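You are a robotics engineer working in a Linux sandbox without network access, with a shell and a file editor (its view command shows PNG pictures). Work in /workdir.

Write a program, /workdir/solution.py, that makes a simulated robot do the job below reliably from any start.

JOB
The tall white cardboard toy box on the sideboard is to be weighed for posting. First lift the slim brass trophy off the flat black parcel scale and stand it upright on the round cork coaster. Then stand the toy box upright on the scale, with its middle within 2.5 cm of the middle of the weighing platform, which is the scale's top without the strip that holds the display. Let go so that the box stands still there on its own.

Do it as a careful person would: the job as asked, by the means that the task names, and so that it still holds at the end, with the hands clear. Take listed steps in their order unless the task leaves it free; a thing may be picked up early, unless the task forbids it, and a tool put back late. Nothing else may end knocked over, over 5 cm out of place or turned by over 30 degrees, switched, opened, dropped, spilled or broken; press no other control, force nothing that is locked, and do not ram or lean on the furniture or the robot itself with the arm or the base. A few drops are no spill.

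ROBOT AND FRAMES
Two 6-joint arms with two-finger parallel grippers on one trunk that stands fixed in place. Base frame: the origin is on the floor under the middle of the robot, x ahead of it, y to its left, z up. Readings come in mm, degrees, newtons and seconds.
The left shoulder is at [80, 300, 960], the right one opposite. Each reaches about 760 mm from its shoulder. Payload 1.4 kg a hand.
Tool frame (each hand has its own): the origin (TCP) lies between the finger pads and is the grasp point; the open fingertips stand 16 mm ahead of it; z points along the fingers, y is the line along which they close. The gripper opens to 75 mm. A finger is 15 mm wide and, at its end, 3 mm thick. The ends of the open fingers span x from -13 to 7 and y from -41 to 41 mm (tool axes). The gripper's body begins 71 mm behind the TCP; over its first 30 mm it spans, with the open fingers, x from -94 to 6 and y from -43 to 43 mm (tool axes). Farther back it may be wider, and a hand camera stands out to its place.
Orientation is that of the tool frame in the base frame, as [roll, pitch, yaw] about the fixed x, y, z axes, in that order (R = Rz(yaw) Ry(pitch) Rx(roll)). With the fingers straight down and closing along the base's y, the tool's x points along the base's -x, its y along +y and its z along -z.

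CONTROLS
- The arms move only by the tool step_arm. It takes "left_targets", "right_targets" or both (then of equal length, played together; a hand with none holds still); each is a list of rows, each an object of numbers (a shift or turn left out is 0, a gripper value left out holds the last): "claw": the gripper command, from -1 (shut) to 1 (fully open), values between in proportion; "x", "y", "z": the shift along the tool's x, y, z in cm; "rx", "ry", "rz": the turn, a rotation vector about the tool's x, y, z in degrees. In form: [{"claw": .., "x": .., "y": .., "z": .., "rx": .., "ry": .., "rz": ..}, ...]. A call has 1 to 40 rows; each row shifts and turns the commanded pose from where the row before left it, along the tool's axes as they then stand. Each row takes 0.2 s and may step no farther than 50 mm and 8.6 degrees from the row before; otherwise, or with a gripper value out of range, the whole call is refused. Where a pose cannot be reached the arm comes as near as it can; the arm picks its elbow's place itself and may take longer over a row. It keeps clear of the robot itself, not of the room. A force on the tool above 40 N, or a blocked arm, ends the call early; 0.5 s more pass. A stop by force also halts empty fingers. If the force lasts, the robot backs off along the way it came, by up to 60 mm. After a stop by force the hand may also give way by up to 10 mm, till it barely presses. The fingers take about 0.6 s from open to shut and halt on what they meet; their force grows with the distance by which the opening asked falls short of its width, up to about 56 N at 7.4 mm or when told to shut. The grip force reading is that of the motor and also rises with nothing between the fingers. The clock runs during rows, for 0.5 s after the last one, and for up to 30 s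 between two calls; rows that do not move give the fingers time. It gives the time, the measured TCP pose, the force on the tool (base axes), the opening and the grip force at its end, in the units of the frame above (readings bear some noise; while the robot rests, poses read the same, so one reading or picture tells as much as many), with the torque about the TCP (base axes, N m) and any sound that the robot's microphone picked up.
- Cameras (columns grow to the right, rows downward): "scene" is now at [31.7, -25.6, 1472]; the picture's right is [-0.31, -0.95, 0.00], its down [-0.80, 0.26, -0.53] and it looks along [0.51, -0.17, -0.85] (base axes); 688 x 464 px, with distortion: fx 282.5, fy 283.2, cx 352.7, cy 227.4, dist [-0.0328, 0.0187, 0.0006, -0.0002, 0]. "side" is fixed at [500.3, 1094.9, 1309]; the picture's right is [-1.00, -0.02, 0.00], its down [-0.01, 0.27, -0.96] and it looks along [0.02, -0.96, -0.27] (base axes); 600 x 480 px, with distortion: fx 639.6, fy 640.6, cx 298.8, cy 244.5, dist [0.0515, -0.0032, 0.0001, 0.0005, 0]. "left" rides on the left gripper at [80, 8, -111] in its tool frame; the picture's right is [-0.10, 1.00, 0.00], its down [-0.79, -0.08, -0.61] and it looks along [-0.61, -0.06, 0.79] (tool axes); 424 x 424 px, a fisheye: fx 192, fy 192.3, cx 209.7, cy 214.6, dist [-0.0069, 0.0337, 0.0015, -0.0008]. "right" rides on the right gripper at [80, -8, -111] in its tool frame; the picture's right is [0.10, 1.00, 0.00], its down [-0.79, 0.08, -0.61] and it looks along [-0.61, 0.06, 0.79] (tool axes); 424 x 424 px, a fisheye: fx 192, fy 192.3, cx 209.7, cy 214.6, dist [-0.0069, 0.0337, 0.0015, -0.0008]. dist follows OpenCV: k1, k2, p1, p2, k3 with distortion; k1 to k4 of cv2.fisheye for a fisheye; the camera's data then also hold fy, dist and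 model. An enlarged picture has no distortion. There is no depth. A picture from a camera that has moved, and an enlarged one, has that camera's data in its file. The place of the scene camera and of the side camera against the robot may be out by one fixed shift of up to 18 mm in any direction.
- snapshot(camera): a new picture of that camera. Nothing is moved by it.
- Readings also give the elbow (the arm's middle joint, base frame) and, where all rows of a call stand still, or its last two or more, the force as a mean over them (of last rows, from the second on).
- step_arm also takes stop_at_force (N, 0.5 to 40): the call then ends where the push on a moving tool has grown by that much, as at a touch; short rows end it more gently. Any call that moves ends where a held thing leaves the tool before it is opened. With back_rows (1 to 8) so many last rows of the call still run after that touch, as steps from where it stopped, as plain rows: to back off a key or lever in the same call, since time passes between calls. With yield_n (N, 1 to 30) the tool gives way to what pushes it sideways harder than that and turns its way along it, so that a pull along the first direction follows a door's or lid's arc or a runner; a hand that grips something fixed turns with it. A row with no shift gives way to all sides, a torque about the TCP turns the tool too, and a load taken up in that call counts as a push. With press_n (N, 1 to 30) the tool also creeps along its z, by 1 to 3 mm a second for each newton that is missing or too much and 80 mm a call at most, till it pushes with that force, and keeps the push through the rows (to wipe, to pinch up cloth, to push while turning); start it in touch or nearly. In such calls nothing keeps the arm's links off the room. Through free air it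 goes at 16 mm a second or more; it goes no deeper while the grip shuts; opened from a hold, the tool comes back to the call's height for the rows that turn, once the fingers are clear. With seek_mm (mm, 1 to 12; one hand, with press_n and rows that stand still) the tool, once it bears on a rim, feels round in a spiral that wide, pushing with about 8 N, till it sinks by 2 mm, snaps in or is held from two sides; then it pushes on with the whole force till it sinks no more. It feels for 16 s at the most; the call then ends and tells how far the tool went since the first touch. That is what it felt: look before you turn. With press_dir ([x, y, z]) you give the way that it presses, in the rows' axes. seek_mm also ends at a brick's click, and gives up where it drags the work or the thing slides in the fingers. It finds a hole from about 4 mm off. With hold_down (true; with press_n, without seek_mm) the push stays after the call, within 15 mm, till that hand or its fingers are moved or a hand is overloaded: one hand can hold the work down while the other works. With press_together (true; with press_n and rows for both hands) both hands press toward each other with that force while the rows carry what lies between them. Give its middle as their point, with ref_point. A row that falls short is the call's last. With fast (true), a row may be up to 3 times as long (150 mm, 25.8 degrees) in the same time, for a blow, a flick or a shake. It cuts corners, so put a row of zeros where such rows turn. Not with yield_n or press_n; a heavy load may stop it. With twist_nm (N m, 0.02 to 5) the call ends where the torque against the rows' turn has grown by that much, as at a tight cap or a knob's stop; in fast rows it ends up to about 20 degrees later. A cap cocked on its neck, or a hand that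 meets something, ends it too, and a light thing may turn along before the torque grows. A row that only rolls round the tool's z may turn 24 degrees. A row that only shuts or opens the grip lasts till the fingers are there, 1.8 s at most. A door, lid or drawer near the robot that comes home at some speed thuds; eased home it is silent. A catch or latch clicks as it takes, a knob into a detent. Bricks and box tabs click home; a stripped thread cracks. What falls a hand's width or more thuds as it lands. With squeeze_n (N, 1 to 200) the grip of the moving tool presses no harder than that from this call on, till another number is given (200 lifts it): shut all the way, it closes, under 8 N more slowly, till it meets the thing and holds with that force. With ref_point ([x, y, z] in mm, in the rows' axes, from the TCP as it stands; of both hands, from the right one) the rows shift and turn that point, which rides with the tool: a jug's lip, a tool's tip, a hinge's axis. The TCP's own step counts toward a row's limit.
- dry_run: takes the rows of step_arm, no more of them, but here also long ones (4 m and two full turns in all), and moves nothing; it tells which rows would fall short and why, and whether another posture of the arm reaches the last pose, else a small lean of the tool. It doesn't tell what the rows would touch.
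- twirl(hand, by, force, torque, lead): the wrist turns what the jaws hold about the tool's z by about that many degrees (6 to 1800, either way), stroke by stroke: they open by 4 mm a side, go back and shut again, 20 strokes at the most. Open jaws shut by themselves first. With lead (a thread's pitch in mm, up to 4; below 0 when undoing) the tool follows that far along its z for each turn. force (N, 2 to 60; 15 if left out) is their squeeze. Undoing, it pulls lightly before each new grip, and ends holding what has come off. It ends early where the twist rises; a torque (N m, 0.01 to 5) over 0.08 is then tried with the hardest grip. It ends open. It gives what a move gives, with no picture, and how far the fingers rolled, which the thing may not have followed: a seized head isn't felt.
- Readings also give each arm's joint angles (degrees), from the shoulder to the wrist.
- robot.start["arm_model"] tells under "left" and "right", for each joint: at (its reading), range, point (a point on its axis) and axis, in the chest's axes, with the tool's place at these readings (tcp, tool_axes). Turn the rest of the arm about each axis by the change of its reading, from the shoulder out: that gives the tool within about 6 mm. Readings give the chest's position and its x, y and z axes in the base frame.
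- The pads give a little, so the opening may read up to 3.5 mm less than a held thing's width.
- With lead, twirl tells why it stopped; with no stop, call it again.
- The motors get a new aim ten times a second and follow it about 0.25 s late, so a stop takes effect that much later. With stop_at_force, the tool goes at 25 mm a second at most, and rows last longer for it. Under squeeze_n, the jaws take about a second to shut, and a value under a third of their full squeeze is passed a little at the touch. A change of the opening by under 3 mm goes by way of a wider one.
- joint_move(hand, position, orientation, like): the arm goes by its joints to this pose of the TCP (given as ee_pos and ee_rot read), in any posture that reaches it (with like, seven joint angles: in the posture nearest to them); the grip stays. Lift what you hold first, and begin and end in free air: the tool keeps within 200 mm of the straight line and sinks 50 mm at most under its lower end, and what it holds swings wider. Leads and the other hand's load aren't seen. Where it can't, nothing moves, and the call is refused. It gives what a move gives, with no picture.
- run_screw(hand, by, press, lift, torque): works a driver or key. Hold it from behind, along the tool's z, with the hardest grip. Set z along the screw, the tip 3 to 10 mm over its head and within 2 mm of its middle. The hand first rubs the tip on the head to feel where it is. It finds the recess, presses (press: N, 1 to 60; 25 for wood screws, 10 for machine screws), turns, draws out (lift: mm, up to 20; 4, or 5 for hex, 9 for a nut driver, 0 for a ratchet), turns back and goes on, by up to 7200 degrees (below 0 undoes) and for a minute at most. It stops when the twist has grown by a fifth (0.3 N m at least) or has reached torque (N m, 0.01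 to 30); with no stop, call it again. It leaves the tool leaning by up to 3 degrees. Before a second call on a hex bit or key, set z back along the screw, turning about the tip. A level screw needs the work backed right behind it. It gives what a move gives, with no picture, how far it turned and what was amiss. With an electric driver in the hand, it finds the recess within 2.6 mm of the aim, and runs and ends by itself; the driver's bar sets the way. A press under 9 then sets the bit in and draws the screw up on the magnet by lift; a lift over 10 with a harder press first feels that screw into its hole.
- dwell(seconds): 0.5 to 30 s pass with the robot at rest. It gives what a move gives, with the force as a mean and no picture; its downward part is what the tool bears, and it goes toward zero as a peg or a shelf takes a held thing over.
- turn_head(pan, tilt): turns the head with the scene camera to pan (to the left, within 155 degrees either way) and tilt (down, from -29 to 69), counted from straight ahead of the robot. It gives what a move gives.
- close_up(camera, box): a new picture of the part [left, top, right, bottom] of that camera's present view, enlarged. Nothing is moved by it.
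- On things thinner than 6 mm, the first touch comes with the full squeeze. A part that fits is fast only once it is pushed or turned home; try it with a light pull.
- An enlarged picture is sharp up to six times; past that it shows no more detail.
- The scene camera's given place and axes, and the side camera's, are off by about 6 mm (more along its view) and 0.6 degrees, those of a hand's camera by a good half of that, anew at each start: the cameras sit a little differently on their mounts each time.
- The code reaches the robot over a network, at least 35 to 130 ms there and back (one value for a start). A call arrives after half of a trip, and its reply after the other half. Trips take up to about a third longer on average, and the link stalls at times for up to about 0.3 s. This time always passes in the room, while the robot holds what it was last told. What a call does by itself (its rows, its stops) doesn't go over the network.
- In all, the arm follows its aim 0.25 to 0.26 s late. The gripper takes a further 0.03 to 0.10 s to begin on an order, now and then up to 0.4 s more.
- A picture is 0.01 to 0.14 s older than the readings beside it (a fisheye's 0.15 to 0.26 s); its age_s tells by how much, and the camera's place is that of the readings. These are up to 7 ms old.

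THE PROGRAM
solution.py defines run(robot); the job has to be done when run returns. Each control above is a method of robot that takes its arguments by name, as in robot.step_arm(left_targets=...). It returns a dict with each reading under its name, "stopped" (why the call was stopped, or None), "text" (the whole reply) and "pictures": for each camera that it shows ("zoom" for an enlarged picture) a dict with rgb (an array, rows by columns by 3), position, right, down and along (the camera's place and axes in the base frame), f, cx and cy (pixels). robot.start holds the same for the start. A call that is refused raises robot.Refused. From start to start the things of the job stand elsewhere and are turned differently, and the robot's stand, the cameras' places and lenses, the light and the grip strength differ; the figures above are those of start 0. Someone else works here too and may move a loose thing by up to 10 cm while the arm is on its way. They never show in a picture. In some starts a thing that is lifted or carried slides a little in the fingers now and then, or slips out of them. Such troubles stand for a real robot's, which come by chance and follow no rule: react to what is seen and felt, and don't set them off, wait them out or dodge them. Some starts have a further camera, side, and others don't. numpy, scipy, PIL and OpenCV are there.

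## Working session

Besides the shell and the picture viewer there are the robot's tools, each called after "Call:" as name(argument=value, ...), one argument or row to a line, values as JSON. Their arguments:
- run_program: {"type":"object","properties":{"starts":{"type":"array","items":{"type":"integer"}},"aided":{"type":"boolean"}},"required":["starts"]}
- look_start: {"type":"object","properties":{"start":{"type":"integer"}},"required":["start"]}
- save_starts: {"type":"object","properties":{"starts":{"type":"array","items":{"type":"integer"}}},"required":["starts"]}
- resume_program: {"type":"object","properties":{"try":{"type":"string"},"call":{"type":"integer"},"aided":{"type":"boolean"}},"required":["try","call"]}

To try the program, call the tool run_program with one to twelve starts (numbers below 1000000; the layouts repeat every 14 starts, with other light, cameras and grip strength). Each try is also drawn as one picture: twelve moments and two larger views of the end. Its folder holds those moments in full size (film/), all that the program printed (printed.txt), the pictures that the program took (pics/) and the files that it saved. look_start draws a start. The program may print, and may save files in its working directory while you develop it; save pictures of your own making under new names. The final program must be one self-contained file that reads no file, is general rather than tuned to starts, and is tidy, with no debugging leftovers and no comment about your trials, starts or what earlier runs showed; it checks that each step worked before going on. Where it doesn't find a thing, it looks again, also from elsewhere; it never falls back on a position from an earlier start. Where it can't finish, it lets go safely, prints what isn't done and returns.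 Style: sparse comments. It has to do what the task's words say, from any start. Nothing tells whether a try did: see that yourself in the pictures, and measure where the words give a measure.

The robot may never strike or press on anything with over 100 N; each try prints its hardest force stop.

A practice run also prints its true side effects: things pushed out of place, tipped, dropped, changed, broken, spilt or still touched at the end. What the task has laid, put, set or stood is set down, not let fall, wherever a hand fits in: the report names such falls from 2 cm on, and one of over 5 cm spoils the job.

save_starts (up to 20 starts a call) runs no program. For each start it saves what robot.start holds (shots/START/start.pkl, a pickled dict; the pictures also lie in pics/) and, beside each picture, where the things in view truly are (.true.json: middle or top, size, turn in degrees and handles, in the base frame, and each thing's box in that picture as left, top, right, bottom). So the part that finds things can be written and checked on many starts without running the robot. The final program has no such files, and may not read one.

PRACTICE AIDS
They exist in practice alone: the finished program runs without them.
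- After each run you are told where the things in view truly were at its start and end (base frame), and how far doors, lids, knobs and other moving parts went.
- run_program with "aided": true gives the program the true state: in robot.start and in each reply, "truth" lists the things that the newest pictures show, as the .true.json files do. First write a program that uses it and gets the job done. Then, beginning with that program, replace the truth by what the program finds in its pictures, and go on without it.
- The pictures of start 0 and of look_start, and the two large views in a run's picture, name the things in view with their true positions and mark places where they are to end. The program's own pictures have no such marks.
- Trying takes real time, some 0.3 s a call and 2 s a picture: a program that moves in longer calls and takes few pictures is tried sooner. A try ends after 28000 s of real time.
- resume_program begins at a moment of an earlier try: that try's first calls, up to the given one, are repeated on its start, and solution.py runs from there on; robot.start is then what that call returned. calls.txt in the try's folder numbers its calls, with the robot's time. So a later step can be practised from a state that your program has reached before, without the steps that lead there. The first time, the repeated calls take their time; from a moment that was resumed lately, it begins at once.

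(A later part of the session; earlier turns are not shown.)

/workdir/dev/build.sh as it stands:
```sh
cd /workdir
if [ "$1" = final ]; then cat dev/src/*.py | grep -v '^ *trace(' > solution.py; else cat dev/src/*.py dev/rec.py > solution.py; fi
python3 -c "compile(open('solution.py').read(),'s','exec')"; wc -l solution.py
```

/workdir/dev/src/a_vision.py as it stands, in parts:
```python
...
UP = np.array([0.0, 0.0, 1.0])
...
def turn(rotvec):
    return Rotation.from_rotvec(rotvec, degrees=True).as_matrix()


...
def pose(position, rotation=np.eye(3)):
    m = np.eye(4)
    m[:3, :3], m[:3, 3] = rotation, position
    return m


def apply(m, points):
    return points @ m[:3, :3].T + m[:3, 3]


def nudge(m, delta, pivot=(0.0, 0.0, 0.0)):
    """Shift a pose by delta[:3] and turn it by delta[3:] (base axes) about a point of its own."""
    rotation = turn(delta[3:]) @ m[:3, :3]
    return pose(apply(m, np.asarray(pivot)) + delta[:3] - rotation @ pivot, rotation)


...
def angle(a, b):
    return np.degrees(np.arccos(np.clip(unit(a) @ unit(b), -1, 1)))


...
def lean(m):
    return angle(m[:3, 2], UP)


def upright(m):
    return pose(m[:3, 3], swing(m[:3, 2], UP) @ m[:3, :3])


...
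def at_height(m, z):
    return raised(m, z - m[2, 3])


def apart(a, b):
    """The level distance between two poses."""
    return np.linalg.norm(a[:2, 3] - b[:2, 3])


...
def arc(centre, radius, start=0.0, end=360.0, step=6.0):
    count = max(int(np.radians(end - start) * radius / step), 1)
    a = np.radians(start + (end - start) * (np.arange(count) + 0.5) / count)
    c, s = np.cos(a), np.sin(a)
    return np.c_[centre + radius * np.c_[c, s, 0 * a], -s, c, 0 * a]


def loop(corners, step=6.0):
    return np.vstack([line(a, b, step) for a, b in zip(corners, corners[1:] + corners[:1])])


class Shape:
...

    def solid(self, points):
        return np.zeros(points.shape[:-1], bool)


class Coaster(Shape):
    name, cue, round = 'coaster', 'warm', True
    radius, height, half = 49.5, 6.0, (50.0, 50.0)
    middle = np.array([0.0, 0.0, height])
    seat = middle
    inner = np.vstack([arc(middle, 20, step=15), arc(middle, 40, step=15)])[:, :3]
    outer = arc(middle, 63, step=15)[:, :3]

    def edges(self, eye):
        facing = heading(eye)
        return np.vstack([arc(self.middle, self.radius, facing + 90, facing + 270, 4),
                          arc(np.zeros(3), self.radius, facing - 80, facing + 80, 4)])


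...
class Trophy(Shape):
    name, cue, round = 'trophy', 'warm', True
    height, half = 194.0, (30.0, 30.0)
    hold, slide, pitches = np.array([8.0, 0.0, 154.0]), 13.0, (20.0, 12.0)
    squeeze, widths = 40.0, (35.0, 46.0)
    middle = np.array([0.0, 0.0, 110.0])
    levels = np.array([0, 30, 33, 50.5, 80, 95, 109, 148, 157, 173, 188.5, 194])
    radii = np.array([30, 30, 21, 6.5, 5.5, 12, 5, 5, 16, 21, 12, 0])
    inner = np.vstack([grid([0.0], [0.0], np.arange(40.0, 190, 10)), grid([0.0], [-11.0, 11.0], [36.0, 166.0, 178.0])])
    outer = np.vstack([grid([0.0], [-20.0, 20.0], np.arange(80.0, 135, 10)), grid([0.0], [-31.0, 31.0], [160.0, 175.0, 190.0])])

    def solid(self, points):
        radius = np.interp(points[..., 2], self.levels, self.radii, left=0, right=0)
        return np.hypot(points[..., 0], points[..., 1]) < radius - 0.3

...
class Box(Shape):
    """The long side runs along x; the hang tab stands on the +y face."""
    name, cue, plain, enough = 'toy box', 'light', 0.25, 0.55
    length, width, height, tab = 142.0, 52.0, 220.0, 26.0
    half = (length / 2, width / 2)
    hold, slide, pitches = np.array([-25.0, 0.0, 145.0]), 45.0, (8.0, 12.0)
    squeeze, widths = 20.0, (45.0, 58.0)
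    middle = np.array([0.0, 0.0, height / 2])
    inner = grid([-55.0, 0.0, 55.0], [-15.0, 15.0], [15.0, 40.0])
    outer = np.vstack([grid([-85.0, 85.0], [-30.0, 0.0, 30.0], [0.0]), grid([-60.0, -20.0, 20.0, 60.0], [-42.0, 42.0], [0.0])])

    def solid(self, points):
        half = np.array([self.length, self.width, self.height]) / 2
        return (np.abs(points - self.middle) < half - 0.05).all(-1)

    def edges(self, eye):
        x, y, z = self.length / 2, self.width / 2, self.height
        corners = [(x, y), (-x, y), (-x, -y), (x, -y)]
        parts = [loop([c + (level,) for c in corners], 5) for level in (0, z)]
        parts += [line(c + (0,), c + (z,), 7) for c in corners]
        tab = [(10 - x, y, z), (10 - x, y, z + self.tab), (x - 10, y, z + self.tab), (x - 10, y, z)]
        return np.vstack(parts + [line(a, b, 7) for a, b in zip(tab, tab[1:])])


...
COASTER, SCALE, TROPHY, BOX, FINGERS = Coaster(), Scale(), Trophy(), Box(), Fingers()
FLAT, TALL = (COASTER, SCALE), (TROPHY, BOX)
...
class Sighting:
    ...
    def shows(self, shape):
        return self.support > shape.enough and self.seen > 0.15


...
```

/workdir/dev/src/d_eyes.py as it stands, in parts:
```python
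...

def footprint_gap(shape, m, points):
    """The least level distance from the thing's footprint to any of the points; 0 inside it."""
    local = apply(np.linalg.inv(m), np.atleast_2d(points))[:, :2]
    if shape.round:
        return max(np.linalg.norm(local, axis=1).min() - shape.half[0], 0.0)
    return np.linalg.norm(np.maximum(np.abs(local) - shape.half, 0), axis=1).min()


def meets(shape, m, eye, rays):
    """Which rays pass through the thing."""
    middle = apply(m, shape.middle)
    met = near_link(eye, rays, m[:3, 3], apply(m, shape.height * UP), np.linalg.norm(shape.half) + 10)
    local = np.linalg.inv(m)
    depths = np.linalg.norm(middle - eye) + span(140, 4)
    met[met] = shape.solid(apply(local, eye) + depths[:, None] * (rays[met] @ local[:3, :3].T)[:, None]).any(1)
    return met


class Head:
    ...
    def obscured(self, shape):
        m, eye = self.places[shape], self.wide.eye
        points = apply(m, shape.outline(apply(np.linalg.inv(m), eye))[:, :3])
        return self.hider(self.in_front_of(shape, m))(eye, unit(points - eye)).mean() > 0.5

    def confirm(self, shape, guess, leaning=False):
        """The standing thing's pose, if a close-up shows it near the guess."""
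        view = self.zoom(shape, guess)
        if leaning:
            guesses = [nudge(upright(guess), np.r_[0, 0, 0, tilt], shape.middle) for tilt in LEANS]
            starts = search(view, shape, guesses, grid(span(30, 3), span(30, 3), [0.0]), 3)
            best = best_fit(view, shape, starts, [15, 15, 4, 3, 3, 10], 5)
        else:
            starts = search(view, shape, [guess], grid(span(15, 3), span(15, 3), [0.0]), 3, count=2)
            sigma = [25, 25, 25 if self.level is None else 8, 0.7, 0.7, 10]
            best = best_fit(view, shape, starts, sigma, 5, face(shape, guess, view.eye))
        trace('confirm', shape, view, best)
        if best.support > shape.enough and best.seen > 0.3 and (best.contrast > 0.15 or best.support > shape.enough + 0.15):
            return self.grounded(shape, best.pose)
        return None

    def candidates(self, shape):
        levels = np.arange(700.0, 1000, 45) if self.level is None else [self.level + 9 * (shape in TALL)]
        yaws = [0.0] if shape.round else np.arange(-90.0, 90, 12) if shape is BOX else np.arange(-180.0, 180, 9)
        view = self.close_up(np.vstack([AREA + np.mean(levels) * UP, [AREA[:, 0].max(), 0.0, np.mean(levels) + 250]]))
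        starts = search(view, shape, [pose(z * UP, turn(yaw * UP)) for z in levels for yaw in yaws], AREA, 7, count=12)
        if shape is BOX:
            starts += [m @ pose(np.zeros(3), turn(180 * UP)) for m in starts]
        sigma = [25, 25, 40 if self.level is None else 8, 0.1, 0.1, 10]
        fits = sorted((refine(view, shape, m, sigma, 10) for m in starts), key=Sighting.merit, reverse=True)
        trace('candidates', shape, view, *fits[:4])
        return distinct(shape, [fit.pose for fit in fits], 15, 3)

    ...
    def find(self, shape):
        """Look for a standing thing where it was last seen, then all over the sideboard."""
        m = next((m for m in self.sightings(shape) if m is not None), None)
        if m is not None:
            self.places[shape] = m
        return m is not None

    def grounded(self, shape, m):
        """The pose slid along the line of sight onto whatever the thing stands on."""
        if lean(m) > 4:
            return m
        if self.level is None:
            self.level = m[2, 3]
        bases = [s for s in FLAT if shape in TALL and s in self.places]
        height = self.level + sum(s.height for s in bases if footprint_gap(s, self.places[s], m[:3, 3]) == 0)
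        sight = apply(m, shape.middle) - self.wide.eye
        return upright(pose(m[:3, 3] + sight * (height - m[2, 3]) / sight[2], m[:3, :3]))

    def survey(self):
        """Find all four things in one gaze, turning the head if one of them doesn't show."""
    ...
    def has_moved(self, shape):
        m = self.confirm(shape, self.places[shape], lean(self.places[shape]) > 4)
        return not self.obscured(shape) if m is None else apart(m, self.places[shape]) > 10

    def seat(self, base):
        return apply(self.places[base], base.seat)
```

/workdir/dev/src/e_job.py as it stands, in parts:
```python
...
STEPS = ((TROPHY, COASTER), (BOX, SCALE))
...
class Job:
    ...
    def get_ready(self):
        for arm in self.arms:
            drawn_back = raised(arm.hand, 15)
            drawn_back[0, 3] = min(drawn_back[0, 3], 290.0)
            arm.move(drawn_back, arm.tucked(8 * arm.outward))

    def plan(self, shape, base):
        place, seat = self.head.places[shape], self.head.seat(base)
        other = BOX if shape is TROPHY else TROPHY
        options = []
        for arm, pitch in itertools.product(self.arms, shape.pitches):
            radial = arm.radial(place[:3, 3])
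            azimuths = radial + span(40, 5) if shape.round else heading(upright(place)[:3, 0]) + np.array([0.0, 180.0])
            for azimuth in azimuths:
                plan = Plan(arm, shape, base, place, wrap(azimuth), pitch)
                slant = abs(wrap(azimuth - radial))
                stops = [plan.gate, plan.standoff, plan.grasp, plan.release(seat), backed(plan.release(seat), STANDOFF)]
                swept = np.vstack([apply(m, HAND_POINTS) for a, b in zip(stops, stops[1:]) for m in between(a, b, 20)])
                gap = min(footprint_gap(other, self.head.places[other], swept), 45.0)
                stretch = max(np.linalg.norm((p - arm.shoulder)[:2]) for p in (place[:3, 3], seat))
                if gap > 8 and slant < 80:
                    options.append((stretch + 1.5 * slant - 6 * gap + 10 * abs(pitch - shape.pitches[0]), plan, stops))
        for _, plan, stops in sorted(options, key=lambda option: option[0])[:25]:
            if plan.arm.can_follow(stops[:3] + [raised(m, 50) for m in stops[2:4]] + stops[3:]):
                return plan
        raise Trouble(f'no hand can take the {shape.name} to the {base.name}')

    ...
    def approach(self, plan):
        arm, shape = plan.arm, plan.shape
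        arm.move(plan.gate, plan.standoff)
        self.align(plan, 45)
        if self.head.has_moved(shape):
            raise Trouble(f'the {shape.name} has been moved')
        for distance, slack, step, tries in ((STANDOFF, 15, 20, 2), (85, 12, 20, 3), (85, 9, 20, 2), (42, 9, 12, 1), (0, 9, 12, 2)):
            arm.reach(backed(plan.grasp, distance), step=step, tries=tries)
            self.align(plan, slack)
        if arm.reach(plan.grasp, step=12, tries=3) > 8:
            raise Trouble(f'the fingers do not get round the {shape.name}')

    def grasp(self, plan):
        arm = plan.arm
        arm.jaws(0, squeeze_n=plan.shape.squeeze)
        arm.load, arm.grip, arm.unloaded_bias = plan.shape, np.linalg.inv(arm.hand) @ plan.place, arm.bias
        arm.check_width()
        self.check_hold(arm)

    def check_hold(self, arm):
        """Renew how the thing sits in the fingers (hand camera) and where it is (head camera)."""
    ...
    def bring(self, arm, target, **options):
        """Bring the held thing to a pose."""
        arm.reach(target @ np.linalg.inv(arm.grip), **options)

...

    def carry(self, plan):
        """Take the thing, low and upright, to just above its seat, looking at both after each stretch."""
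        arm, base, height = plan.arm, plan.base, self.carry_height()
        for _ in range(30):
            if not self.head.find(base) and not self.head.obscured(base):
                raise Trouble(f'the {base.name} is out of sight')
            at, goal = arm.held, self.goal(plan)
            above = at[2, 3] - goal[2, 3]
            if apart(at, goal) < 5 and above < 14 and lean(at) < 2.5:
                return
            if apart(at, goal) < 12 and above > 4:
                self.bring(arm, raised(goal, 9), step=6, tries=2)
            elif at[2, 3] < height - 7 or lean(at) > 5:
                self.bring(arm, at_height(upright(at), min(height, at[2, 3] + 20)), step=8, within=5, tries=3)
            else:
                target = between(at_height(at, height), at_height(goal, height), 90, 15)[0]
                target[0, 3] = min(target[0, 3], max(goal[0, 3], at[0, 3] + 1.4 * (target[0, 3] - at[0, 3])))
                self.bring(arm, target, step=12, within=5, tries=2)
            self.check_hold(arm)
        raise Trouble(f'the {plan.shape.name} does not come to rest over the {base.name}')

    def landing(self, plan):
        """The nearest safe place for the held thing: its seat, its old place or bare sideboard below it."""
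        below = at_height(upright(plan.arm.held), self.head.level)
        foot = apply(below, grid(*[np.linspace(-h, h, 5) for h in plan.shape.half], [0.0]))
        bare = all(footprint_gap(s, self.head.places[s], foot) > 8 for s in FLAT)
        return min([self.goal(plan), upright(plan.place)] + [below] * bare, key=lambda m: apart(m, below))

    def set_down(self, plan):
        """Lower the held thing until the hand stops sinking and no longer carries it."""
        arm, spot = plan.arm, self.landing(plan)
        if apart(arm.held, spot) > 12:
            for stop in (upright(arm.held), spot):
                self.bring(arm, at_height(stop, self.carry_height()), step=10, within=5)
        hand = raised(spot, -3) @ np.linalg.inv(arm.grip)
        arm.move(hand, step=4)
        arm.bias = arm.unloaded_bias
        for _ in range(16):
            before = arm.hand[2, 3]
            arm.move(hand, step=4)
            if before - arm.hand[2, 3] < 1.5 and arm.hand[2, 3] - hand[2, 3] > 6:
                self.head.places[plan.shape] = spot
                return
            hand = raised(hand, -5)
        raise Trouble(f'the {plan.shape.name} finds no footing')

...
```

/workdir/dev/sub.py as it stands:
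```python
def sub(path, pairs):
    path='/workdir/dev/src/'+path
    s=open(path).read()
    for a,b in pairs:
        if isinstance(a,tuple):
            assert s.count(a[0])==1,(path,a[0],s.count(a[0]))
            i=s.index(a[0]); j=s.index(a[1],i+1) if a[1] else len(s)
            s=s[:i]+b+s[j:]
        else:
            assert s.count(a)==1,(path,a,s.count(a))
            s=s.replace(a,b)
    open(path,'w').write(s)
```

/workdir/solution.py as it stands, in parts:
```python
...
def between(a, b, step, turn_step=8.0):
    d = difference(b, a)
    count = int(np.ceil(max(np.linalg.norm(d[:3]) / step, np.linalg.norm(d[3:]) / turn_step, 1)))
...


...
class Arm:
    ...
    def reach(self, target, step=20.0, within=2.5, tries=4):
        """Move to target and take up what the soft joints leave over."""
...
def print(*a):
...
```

View /workdir/runs/010_start8/film.png

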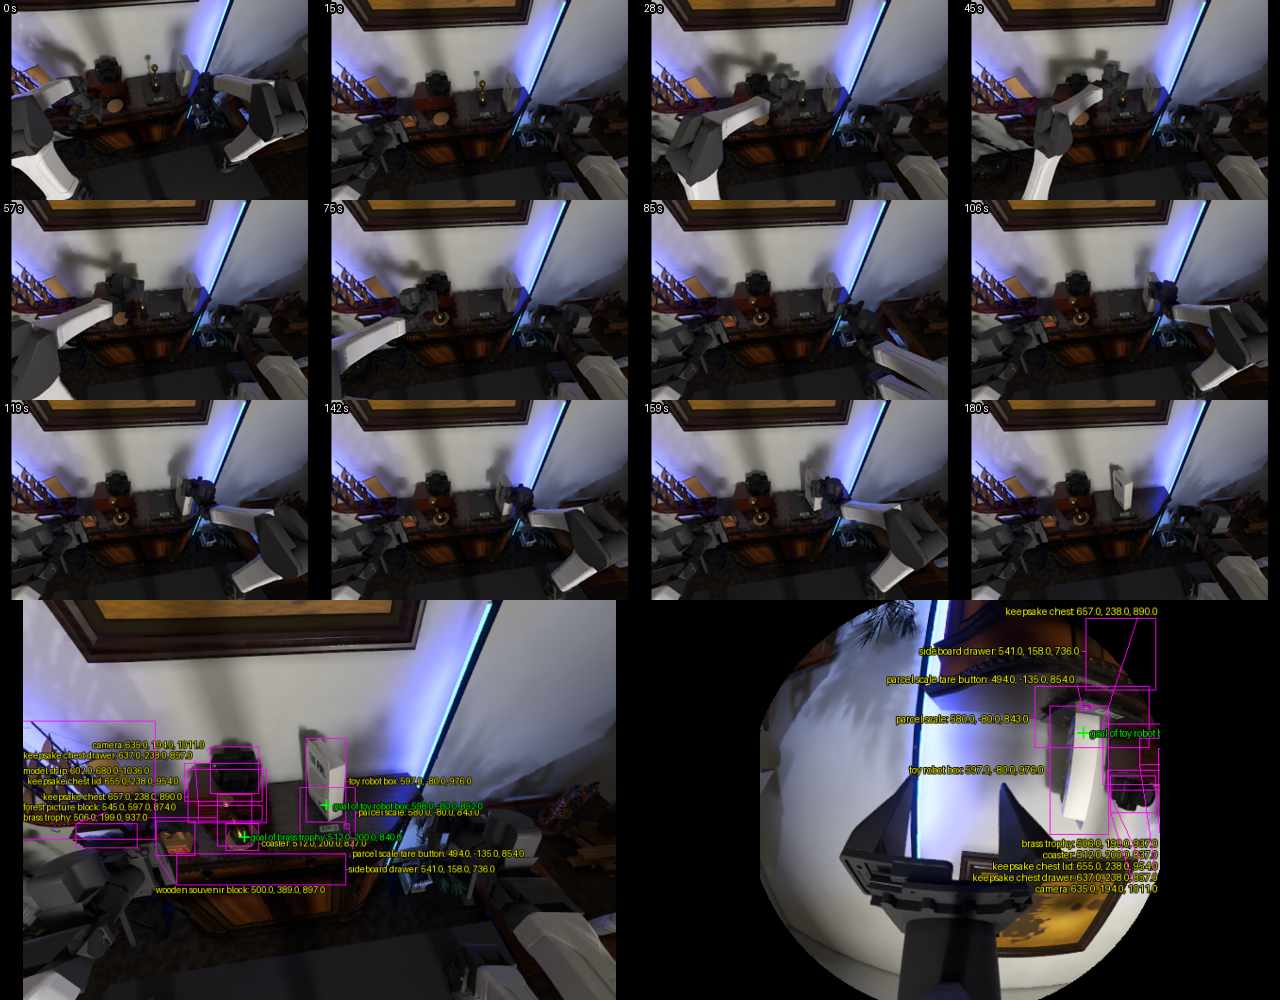

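```bash
cd /workdir; python3 - <<'E'
import sys; sys.path.insert(0,'/workdir/dev')
from sub import sub
sub('a_vision.py',[
("    name, cue, round = 'coaster', 'warm', True\n","    name, cue, round, enough = 'coaster', 'warm', True, 0.5\n"),
("    hold, slide, pitches = np.array([8.0, 0.0, 154.0]), 13.0, (20.0, 12.0)\n    squeeze, widths = 40.0, (35.0, 46.0)\n",
 "    hold, slide, pitches = np.array([8.0, 0.0, 154.0]), 13.0, (20.0, 12.0)\n    squeeze, widths, stride = 40.0, (35.0, 46.0), 130.0\n"),
("    squeeze, widths = 20.0, (45.0, 58.0)\n","    squeeze, widths, stride = 20.0, (45.0, 58.0), 50.0\n"),
])
sub('d_eyes.py',[
(("        if best.support > shape.enough and best.seen > 0.3","    def candidates"),'''        plausible = best.shows(shape) and best.seen > 0.3 and best.contrast > 0.15
        return self.grounded(shape, best.pose) if plausible else None

'''),
("    def seat(self, base):",'''    def clearance(self, shape, m):
        """How far the thing's foot, set down below m, would stay from the rims of scale and coaster."""
        foot = apply(upright(m), shape.foot())
        depths = [outside(base, self.places[base], foot) for base in FLAT]
        return min(max(d.min(), -d.max()) for d in depths)

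    def floor(self, point):
        return self.level + sum(s.height for s in FLAT if s in self.places and outside(s, self.places[s], point) < 0)

    def seat(self, base):'''),
(("def footprint_gap","def meets"),'''def outside(shape, m, points):
    """The level distance of points from the thing's footprint; negative within it."""
    local = apply(np.linalg.inv(m), points)[..., :2]
    if shape.round:
        return np.linalg.norm(local, axis=-1) - shape.half[0]
    beyond = np.abs(local) - shape.half
    return np.linalg.norm(np.maximum(beyond, 0), axis=-1) + np.minimum(beyond.max(-1), 0)


'''),
(("        bases = [s for s in FLAT if shape in TALL","        sight = apply"),"        height = self.floor(m[:3, 3]) if shape in TALL else self.level\n"),
("        m = self.confirm(shape, self.places[shape], lean(self.places[shape]) > 4)\n        return not self.obscured(shape) if m is None else apart(m, self.places[shape]) > 10\n",
 "        if self.obscured(shape):\n            return False\n        m = self.confirm(shape, self.places[shape], lean(self.places[shape]) > 4)\n        return m is None or apart(m, self.places[shape]) > 10\n"),
])
sub('a_vision.py',[
("    def solid(self, points):\n        return np.zeros(points.shape[:-1], bool)\n",'''    def solid(self, points):
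        return np.zeros(points.shape[:-1], bool)

    def foot(self):
        x, y = self.half
        return (arc(np.zeros(3), x) if self.round else loop([(x, y, 0), (-x, y, 0), (-x, -y, 0), (x, -y, 0)]))[:, :3]
''')])
sub('e_job.py',[
("gap = min(footprint_gap(other, self.head.places[other], swept), 45.0)","gap = min(outside(other, self.head.places[other], swept).min(), 45.0)"),
("                stretch = max(np.linalg.norm((p - arm.shoulder)[:2]) for p in (place[:3, 3], seat))\n",
 "                stretch = sum(share * np.linalg.norm((p - arm.shoulder)[:2]) for share, p in ((1.0, place[:3, 3]), (0.2, seat)))\n"),
("arm.reach(plan.grasp, step=12, tries=3) > 8","arm.reach(plan.grasp, step=12, within=3.5, tries=6) > 7"),
("if not self.head.find(base) and not self.head.obscured(base):","if not (self.head.obscured(base) or self.head.find(base)):"),
(("                target = between(at_height(at, height)","            self.check_hold(arm)\n        raise"),
 "                self.bring(arm, self.next_stop(plan.shape, at_height(at, height), at_height(goal, height)), step=12, within=5, tries=2)\n"),
("    def carry(self, plan):",'''    def next_stop(self, shape, at, goal):
        """The farthest point of the way within a stride, if possible not over a rim; the way draws in early."""
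        way = between(at, goal, 8)
        for m in way:
            m[0, 3] = min(m[0, 3], max(goal[0, 3], at[0, 3] + 1.4 * (m[0, 3] - at[0, 3])))
        near = [m for m in way if apart(m, at) <= shape.stride]
        clear = [m for m in near if apart(m, at) > shape.stride / 2 and self.head.clearance(shape, m) > 6]
        return goal if len(near) == len(way) else (clear or near)[-1]

    def carry(self, plan):'''),
(("    def landing(self","    def set_down"),'''    def landing(self, plan):
        """The nearest level place for the held thing: its seat, or a spot on the way back."""
        held = upright(plan.arm.held)
        way_back = [m for m in [held] + between(held, upright(plan.place), 8) if self.head.clearance(plan.shape, m) > 15]
        spots = [at_height(m, self.head.floor(m[:3, 3])) for m in way_back] + [upright(plan.place)]
        goal = self.goal(plan)
        return goal if apart(goal, held) < 30 else min(spots + [goal], key=lambda m: apart(m, held))

'''),
("        if apart(arm.held, spot) > 12:\n","        if apart(arm.held, spot) > 12 or lean(arm.held) > 4:\n"),
])
E
sh dev/build.sh; cp solution.py dev/old/dev_v2.py; cat >> solution.py <<'E'

def run(robot):
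    job = Job(robot); job.get_ready(); job.head.survey()
    H = job.head; home = dict(H.places)
    def ring(r): return [turn(a * UP) @ [r, 0, 0] for a in range(0, 360, 45)]
    def show(shape, base):
        try:
            p = job.plan(shape, base); return '%s%.0f/%.0f' % (p.arm.side[0], p.azimuth, angle(p.grasp[:3, 2], UP) - 90)
        except Trouble: return 'NONE'
    for moved, step, r, yaws in ((BOX, STEPS[1], 100, (0, 30, -30)), (BOX, STEPS[1], 55, (0, 45, -45)), (TROPHY, STEPS[0], 70, (0,)), (COASTER, STEPS[0], 100, (0,)), (SCALE, STEPS[1], 100, (0,))):
        for yaw in yaws:
            out = []
            for d in ring(r):
                H.places = dict(home)
                if step is STEPS[1]: H.places[TROPHY] = pose(H.seat(COASTER))
                H.places[moved] = nudge(home[moved], np.r_[d, 0, 0, yaw])
                out.append(show(*step))
            print(moved.name, r, yaw, *out)
E
```

```text
1097 solution.py
```

Call:
run_program(
  starts=[6,8],
  aided=true,
)

```text
start 6: the program crashed; ended at 3 s after 1 calls; force stops 0; side effects: none; picture: runs/012_start6/film.png
truly, at the start (base frame, mm): brass trophy middle [648.0, -130.0, 949.0], turned -90.0 degrees; coaster top [539.0, 171.0, 840.0], turned -6.0 degrees; toy robot box middle [620.0, -310.0, 958.0], turned 0.0 degrees; parcel scale pan top [648.0, -130.0, 852.0], turned -90.0 degrees; wooden souvenir block middle [550.0, 339.0, 897.0], turned -90.0 degrees; parcel scale tare button middle [544.0, -185.0, 854.0], slid to -0.0 (shut 0.0, open 2.0); coaster middle [539.0, 171.0, 837.0], turned -6.0 degrees; parcel scale middle [630.0, -130.0, 843.0], turned -90.0 degrees; keepsake chest drawer middle [687.0, 188.0, 857.0], slid to 0.0 (shut 0.0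, open 90.0); sideboard drawer middle [591.0, 108.0, 736.0], slid to 0.0 (shut 0.0, open 195.0); forest picture block middle [595.0, 547.0, 874.0], turned -90.0 degrees; keepsake chest lid middle [705.0, 188.0, 954.0], turned to -0.0 degrees (shut 0.0, open 92.0); keepsake chest middle [707.0, 188.0, 890.0], turned -90.0 degrees; camera middle [685.0, 144.0, 1011.0], turned -90.0 degrees; model ship middle [652.0, 630.0, 1036.0], turned -90.0 degrees; right light bar button middle [722.0, -543.0, 956.0], slid to -0.0 (shut 0.0, open 3.0)
truly, at the end (base frame, mm): brass trophy middle [648.0, -130.0, 949.0], turned -90.0 degrees; coaster top [539.0, 171.0, 840.0], turned -6.0 degrees; toy robot box middle [620.0, -310.0, 958.0], turned 0.0 degrees; parcel scale pan top [648.0, -130.0, 852.0], turned -90.0 degrees; wooden souvenir block middle [550.0, 339.0, 897.0], turned -90.0 degrees; coaster middle [539.0, 171.0, 837.0], turned -6.0 degrees; parcel scale tare button middle [544.0, -185.0, 854.0], slid to -0.0 (shut 0.0, open 2.0); keepsake chest drawer middle [687.0, 188.0, 857.0], slid to 0.0 (shut 0.0, open 90.0); sideboard drawer middle [591.0, 108.0, 736.0], slid to 0.0 (shut 0.0, open 195.0); forest picture block middle [595.0, 547.0, 874.0], turned -90.0 degrees; keepsake chest lid middle [705.0, 188.0, 954.0], turned to -0.0 degrees (shut 0.0, open 92.0); keepsake chest middle [707.0, 188.0, 890.0], turned -90.0 degrees; camera middle [685.0, 144.0, 1011.0], turned -90.0 degrees; model ship middle [652.0, 630.0, 1036.0], turned -90.0 degrees; parcel scale middle [630.0, -130.0, 843.0], turned -90.0 degrees; right light bar button middle [722.0, -543.0, 956.0], slid to -0.0 (shut 0.0, open 3.0)
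truly, parts that move: parcel scale tare button slides from 0 (shut) to 2 (open) mm: -0 at the start, -0 to -0 on the way, -0 at the end; keepsake chest drawer slides from 0 (shut) to 90 (open) mm: 0 at the start, 0 to 0 on the way, 0 at the end; sideboard drawer slides from 0 (shut) to 195 (open) mm: 0 at the start, 0 to 0 on the way, 0 at the end; keepsake chest lid turns from 0 (shut) to 92 (open) degrees: -0 at the start, -0 to -0 on the way, -0 at the end; right light bar button slides from 0 (shut) to 3 (open) mm: -0 at the start, -0 to -0 on the way, -0 at the end
Traceback (most recent call last):
  File "solution.py", line 1100, in run
    job = Job(robot); job.get_ready(); job.head.survey()
                      ~~~~~~~~~~~~~^^
  File "solution.py", line 833, in get_ready
    arm.move(drawn_back, arm.tucked(8 * arm.outward))
    ~~~~~~~~^^^^^^^^^^^^^^^^^^^^^^^^^^^^^^^^^^^^^^^^^
  File "solution.py", line 591, in move
    self.send([self.order(t) for t in targets], step)
    ~~~~~~~~~^^^^^^^^^^^^^^^^^^^^^^^^^^^^^^^^^^^^^^^^
  File "solution.py", line 588, in send
    self.play(rows_through(path) + [{'x': 0.0}])
    ~~~~~~~~~^^^^^^^^^^^^^^^^^^^^^^^^^^^^^^^^^^^
  File "solution.py", line 1072, in _traced
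    r = LOG[-1][2]
        ~~~^^^^
IndexError: list index out of range

start 8: the program crashed; ended at 3 s after 1 calls; force stops 0; side effects: none; picture: runs/012_start8/film.png
truly, at the start (base frame, mm): brass trophy middle [598.0, -80.0, 949.0], turned -90.0 degrees; coaster top [512.0, 200.0, 840.0], turned 8.0 degrees; toy robot box middle [570.0, -260.0, 958.0], turned 0.0 degrees; parcel scale pan top [598.0, -80.0, 852.0], turned -90.0 degrees; wooden souvenir block middle [500.0, 389.0, 897.0], turned -90.0 degrees; coaster middle [512.0, 200.0, 837.0], turned 8.0 degrees; keepsake chest drawer middle [637.0, 238.0, 857.0], slid to 0.0 (shut 0.0, open 90.0); parcel scale tare button middle [494.0, -135.0, 854.0], slid to -0.0 (shut 0.0, open 2.0); sideboard drawer middle [541.0, 158.0, 736.0], slid to 0.0 (shut 0.0, open 195.0); keepsake chest middle [657.0, 238.0, 890.0], turned -90.0 degrees; keepsake chest lid middle [655.0, 238.0, 954.0], turned to -0.0 degrees (shut 0.0, open 92.0); camera middle [635.0, 194.0, 1011.0], turned -90.0 degrees; forest picture block middle [545.0, 597.0, 874.0], turned -90.0 degrees; parcel scale middle [580.0, -80.0, 843.0], turned -90.0 degrees; model ship middle [602.0, 680.0, 1036.0], turned -90.0 degrees; right light bar button middle [672.0, -493.0, 956.0], slid to -0.0 (shut 0.0, open 3.0)
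truly, at the end (base frame, mm): brass trophy middle [598.0, -80.0, 949.0], turned -90.0 degrees; coaster top [512.0, 200.0, 840.0], turned 8.0 degrees; toy robot box middle [570.0, -260.0, 958.0], turned 0.0 degrees; parcel scale pan top [598.0, -80.0, 852.0], turned -90.0 degrees; wooden souvenir block middle [500.0, 389.0, 897.0], turned -90.0 degrees; coaster middle [512.0, 200.0, 837.0], turned 8.0 degrees; keepsake chest drawer middle [637.0, 238.0, 857.0], slid to 0.0 (shut 0.0, open 90.0); sideboard drawer middle [541.0, 158.0, 736.0], slid to 0.0 (shut 0.0, open 195.0); keepsake chest middle [657.0, 238.0, 890.0], turned -90.0 degrees; keepsake chest lid middle [655.0, 238.0, 954.0], turned to -0.0 degrees (shut 0.0, open 92.0); camera middle [635.0, 194.0, 1011.0], turned -90.0 degrees; parcel scale tare button middle [494.0, -135.0, 854.0], slid to -0.0 (shut 0.0, open 2.0); forest picture block middle [545.0, 597.0, 874.0], turned -90.0 degrees; parcel scale middle [580.0, -80.0, 843.0], turned -90.0 degrees; model ship middle [602.0, 680.0, 1036.0], turned -90.0 degrees
truly, parts that move: keepsake chest drawer slides from 0 (shut) to 90 (open) mm: 0 at the start, 0 to 0 on the way, 0 at the end; parcel scale tare button slides from 0 (shut) to 2 (open) mm: -0 at the start, -0 to -0 on the way, -0 at the end; sideboard drawer slides from 0 (shut) to 195 (open) mm: 0 at the start, 0 to 0 on the way, 0 at the end; keepsake chest lid turns from 0 (shut) to 92 (open) degrees: -0 at the start, -0 to -0 on the way, -0 at the end; right light bar button slides from 0 (shut) to 3 (open) mm: -0 at the start, -0 to -0 on the way, -0 at the end
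Traceback (most recent call last):
  File "solution.py", line 1100, in run
    job = Job(robot); job.get_ready(); job.head.survey()
                      ~~~~~~~~~~~~~^^
  File "solution.py", line 833, in get_ready
    arm.move(drawn_back, arm.tucked(8 * arm.outward))
    ~~~~~~~~^^^^^^^^^^^^^^^^^^^^^^^^^^^^^^^^^^^^^^^^^
  File "solution.py", line 591, in move
    self.send([self.order(t) for t in targets], step)
    ~~~~~~~~~^^^^^^^^^^^^^^^^^^^^^^^^^^^^^^^^^^^^^^^^
  File "solution.py", line 588, in send
    self.play(rows_through(path) + [{'x': 0.0}])
    ~~~~~~~~~^^^^^^^^^^^^^^^^^^^^^^^^^^^^^^^^^^^
  File "solution.py", line 1072, in _traced
    r = LOG[-1][2]
        ~~~^^^^
IndexError: list index out of range
```

```bash
cd /workdir; sed -i 's/    job = Job(robot); job.get_ready()/    job = Job(_Rec(robot)); job.get_ready()/' solution.py; sed -n '/^    job = Job(_Rec/,$p' solution.py | sed '1i def run(robot):' > dev/h_reach.py; head -3 dev/h_reach.py
```

```text
def run(robot):
    job = Job(_Rec(robot)); job.get_ready(); job.head.survey()
    H = job.head; home = dict(H.places)
```

Call:
run_program(
  starts=[7],
  aided=true,
)

```text
start 7: the program ran to its end; ended at 31 s after 118 calls; force stops 0; side effects: none; picture: runs/013_start7/film.png
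truly, at the start (base frame, mm): brass trophy middle [598.0, -130.0, 949.0], turned -90.0 degrees; coaster top [503.0, 157.0, 840.0], turned -160.0 degrees; toy robot box middle [570.0, -310.0, 958.0], turned 0.0 degrees; parcel scale pan top [598.0, -130.0, 852.0], turned -90.0 degrees; wooden souvenir block middle [500.0, 339.0, 897.0], turned -90.0 degrees; coaster middle [503.0, 157.0, 837.0], turned -160.0 degrees; parcel scale tare button middle [494.0, -185.0, 854.0], slid to -0.0 (shut 0.0, open 2.0); keepsake chest drawer middle [637.0, 188.0, 857.0], slid to 0.0 (shut 0.0, open 90.0); forest picture block middle [545.0, 547.0, 874.0], turned -90.0 degrees; sideboard drawer middle [541.0, 108.0, 736.0], slid to 0.0 (shut 0.0, open 195.0); keepsake chest middle [657.0, 188.0, 890.0], turned -90.0 degrees; keepsake chest lid middle [655.0, 188.0, 954.0], turned to -0.0 degrees (shut 0.0, open 92.0); camera middle [635.0, 144.0, 1011.0], turned -90.0 degrees; parcel scale middle [580.0, -130.0, 843.0], turned -90.0 degrees; model ship middle [602.0, 630.0, 1036.0], turned -90.0 degrees; right light bar button middle [672.0, -543.0, 956.0], slid to -0.0 (shut 0.0, open 3.0)
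truly, at the end (base frame, mm): brass trophy middle [598.0, -130.0, 949.0], turned -90.0 degrees; coaster top [503.0, 157.0, 840.0], turned -160.0 degrees; toy robot box middle [570.0, -310.0, 958.0], turned 0.0 degrees; parcel scale pan top [598.0, -130.0, 852.0], turned -90.0 degrees; wooden souvenir block middle [500.0, 339.0, 897.0], turned -90.0 degrees; parcel scale tare button middle [494.0, -185.0, 854.0], slid to -0.0 (shut 0.0, open 2.0); coaster middle [503.0, 157.0, 837.0], turned -160.0 degrees; forest picture block middle [545.0, 547.0, 874.0], turned -90.0 degrees; keepsake chest lid middle [655.0, 188.0, 954.0], turned to -0.0 degrees (shut 0.0, open 92.0); model ship middle [602.0, 630.0, 1036.0], turned -90.0 degrees; keepsake chest drawer middle [637.0, 188.0, 857.0], slid to 0.0 (shut 0.0, open 90.0); camera middle [635.0, 144.0, 1011.0], turned -90.0 degrees; parcel scale middle [580.0, -130.0, 843.0], turned -90.0 degrees; keepsake chest middle [657.0, 188.0, 890.0], turned -90.0 degrees; right light bar button middle [672.0, -543.0, 956.0], slid to -0.0 (shut 0.0, open 3.0); sideboard drawer middle [541.0, 108.0, 736.0], slid to 0.0 (shut 0.0, open 195.0)
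truly, parts that move: parcel scale tare button slides from 0 (shut) to 2 (open) mm: -0 at the start, -0 to -0 on the way, -0 at the end; keepsake chest drawer slides from 0 (shut) to 90 (open) mm: 0 at the start, 0 to 0 on the way, 0 at the end; sideboard drawer slides from 0 (shut) to 195 (open) mm: 0 at the start, 0 to 0 on the way, 0 at the end; keepsake chest lid turns from 0 (shut) to 92 (open) degrees: -0 at the start, -0 to -0 on the way, -0 at the end; right light bar button slides from 0 (shut) to 3 (open) mm: -0 at the start, -0 to -0 on the way, -0 at the end
#21 toy box 100 0 r-0/8 r-0/8 r-0/8 r-0/8 r-0/8 r-0/8 r-0/8 r-0/8
#29 toy box 100 30 r30/8 r30/8 r30/8 r30/8 r30/8 r30/8 r30/8 r30/8
#37 toy box 100 -30 r-30/8 r-30/8 r-30/8 r-30/8 r-30/8 r-30/8 r-30/8 r-30/8
#45 toy box 55 0 r-0/8 r-0/8 r-0/8 r-0/8 r-0/8 r-0/8 r-0/8 r-0/8
#53 toy box 55 45 r45/8 r45/8 r45/8 r45/8 r45/8 r45/8 r45/8 r45/8
#61 toy box 55 -45 r-45/8 r-45/8 r-45/8 r-45/8 r-45/8 r-45/8 r-45/8 r-45/8
#69 trophy 70 0 r10/20 r20/20 r23/20 r23/20 r19/20 r-7/20 r-21/20 r-9/20
#110 coaster 100 0 r17/12 r7/12 r17/12 r17/20 r17/20 r17/20 r17/20 r17/20
#118 scale 100 0 r-0/8 r-0/8 r-0/8 r-0/8 r-0/8 r-0/8 r-0/8 r-0/8
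```

```bash
cd /workdir; ls; ls dev dev/src; cat dev/build.sh; wc -l dev/src/*
```

```text
dev
pics
runs
shots
solution.py
start0
dev:
build.sh
f1.py
f2.py
f3.py
h_reach.py
kin.py
m1.png
m2.png
m3.png
mont.py
old
rec.py
rect.py
short.sh
src
stats.py
sub.py
sum.sh
summ.py
t.png
t1.py
t2.png
t2.py
t3.py
tilefiles.py
util.py

dev/src:
a_vision.py
b_body.py
c_arm.py
d_eyes.py
e_job.py
cd /workdir
if [ "$1" = final ]; then cat dev/src/*.py | grep -v '^ *trace(' > solution.py; else cat dev/src/*.py dev/rec.py > solution.py; fi
python3 -c "compile(open('solution.py').read(),'s','exec')"; wc -l solution.py
  464 dev/src/a_vision.py
   20 dev/src/b_body.py
  158 dev/src/c_arm.py
  147 dev/src/d_eyes.py
  242 dev/src/e_job.py
 1031 total
```

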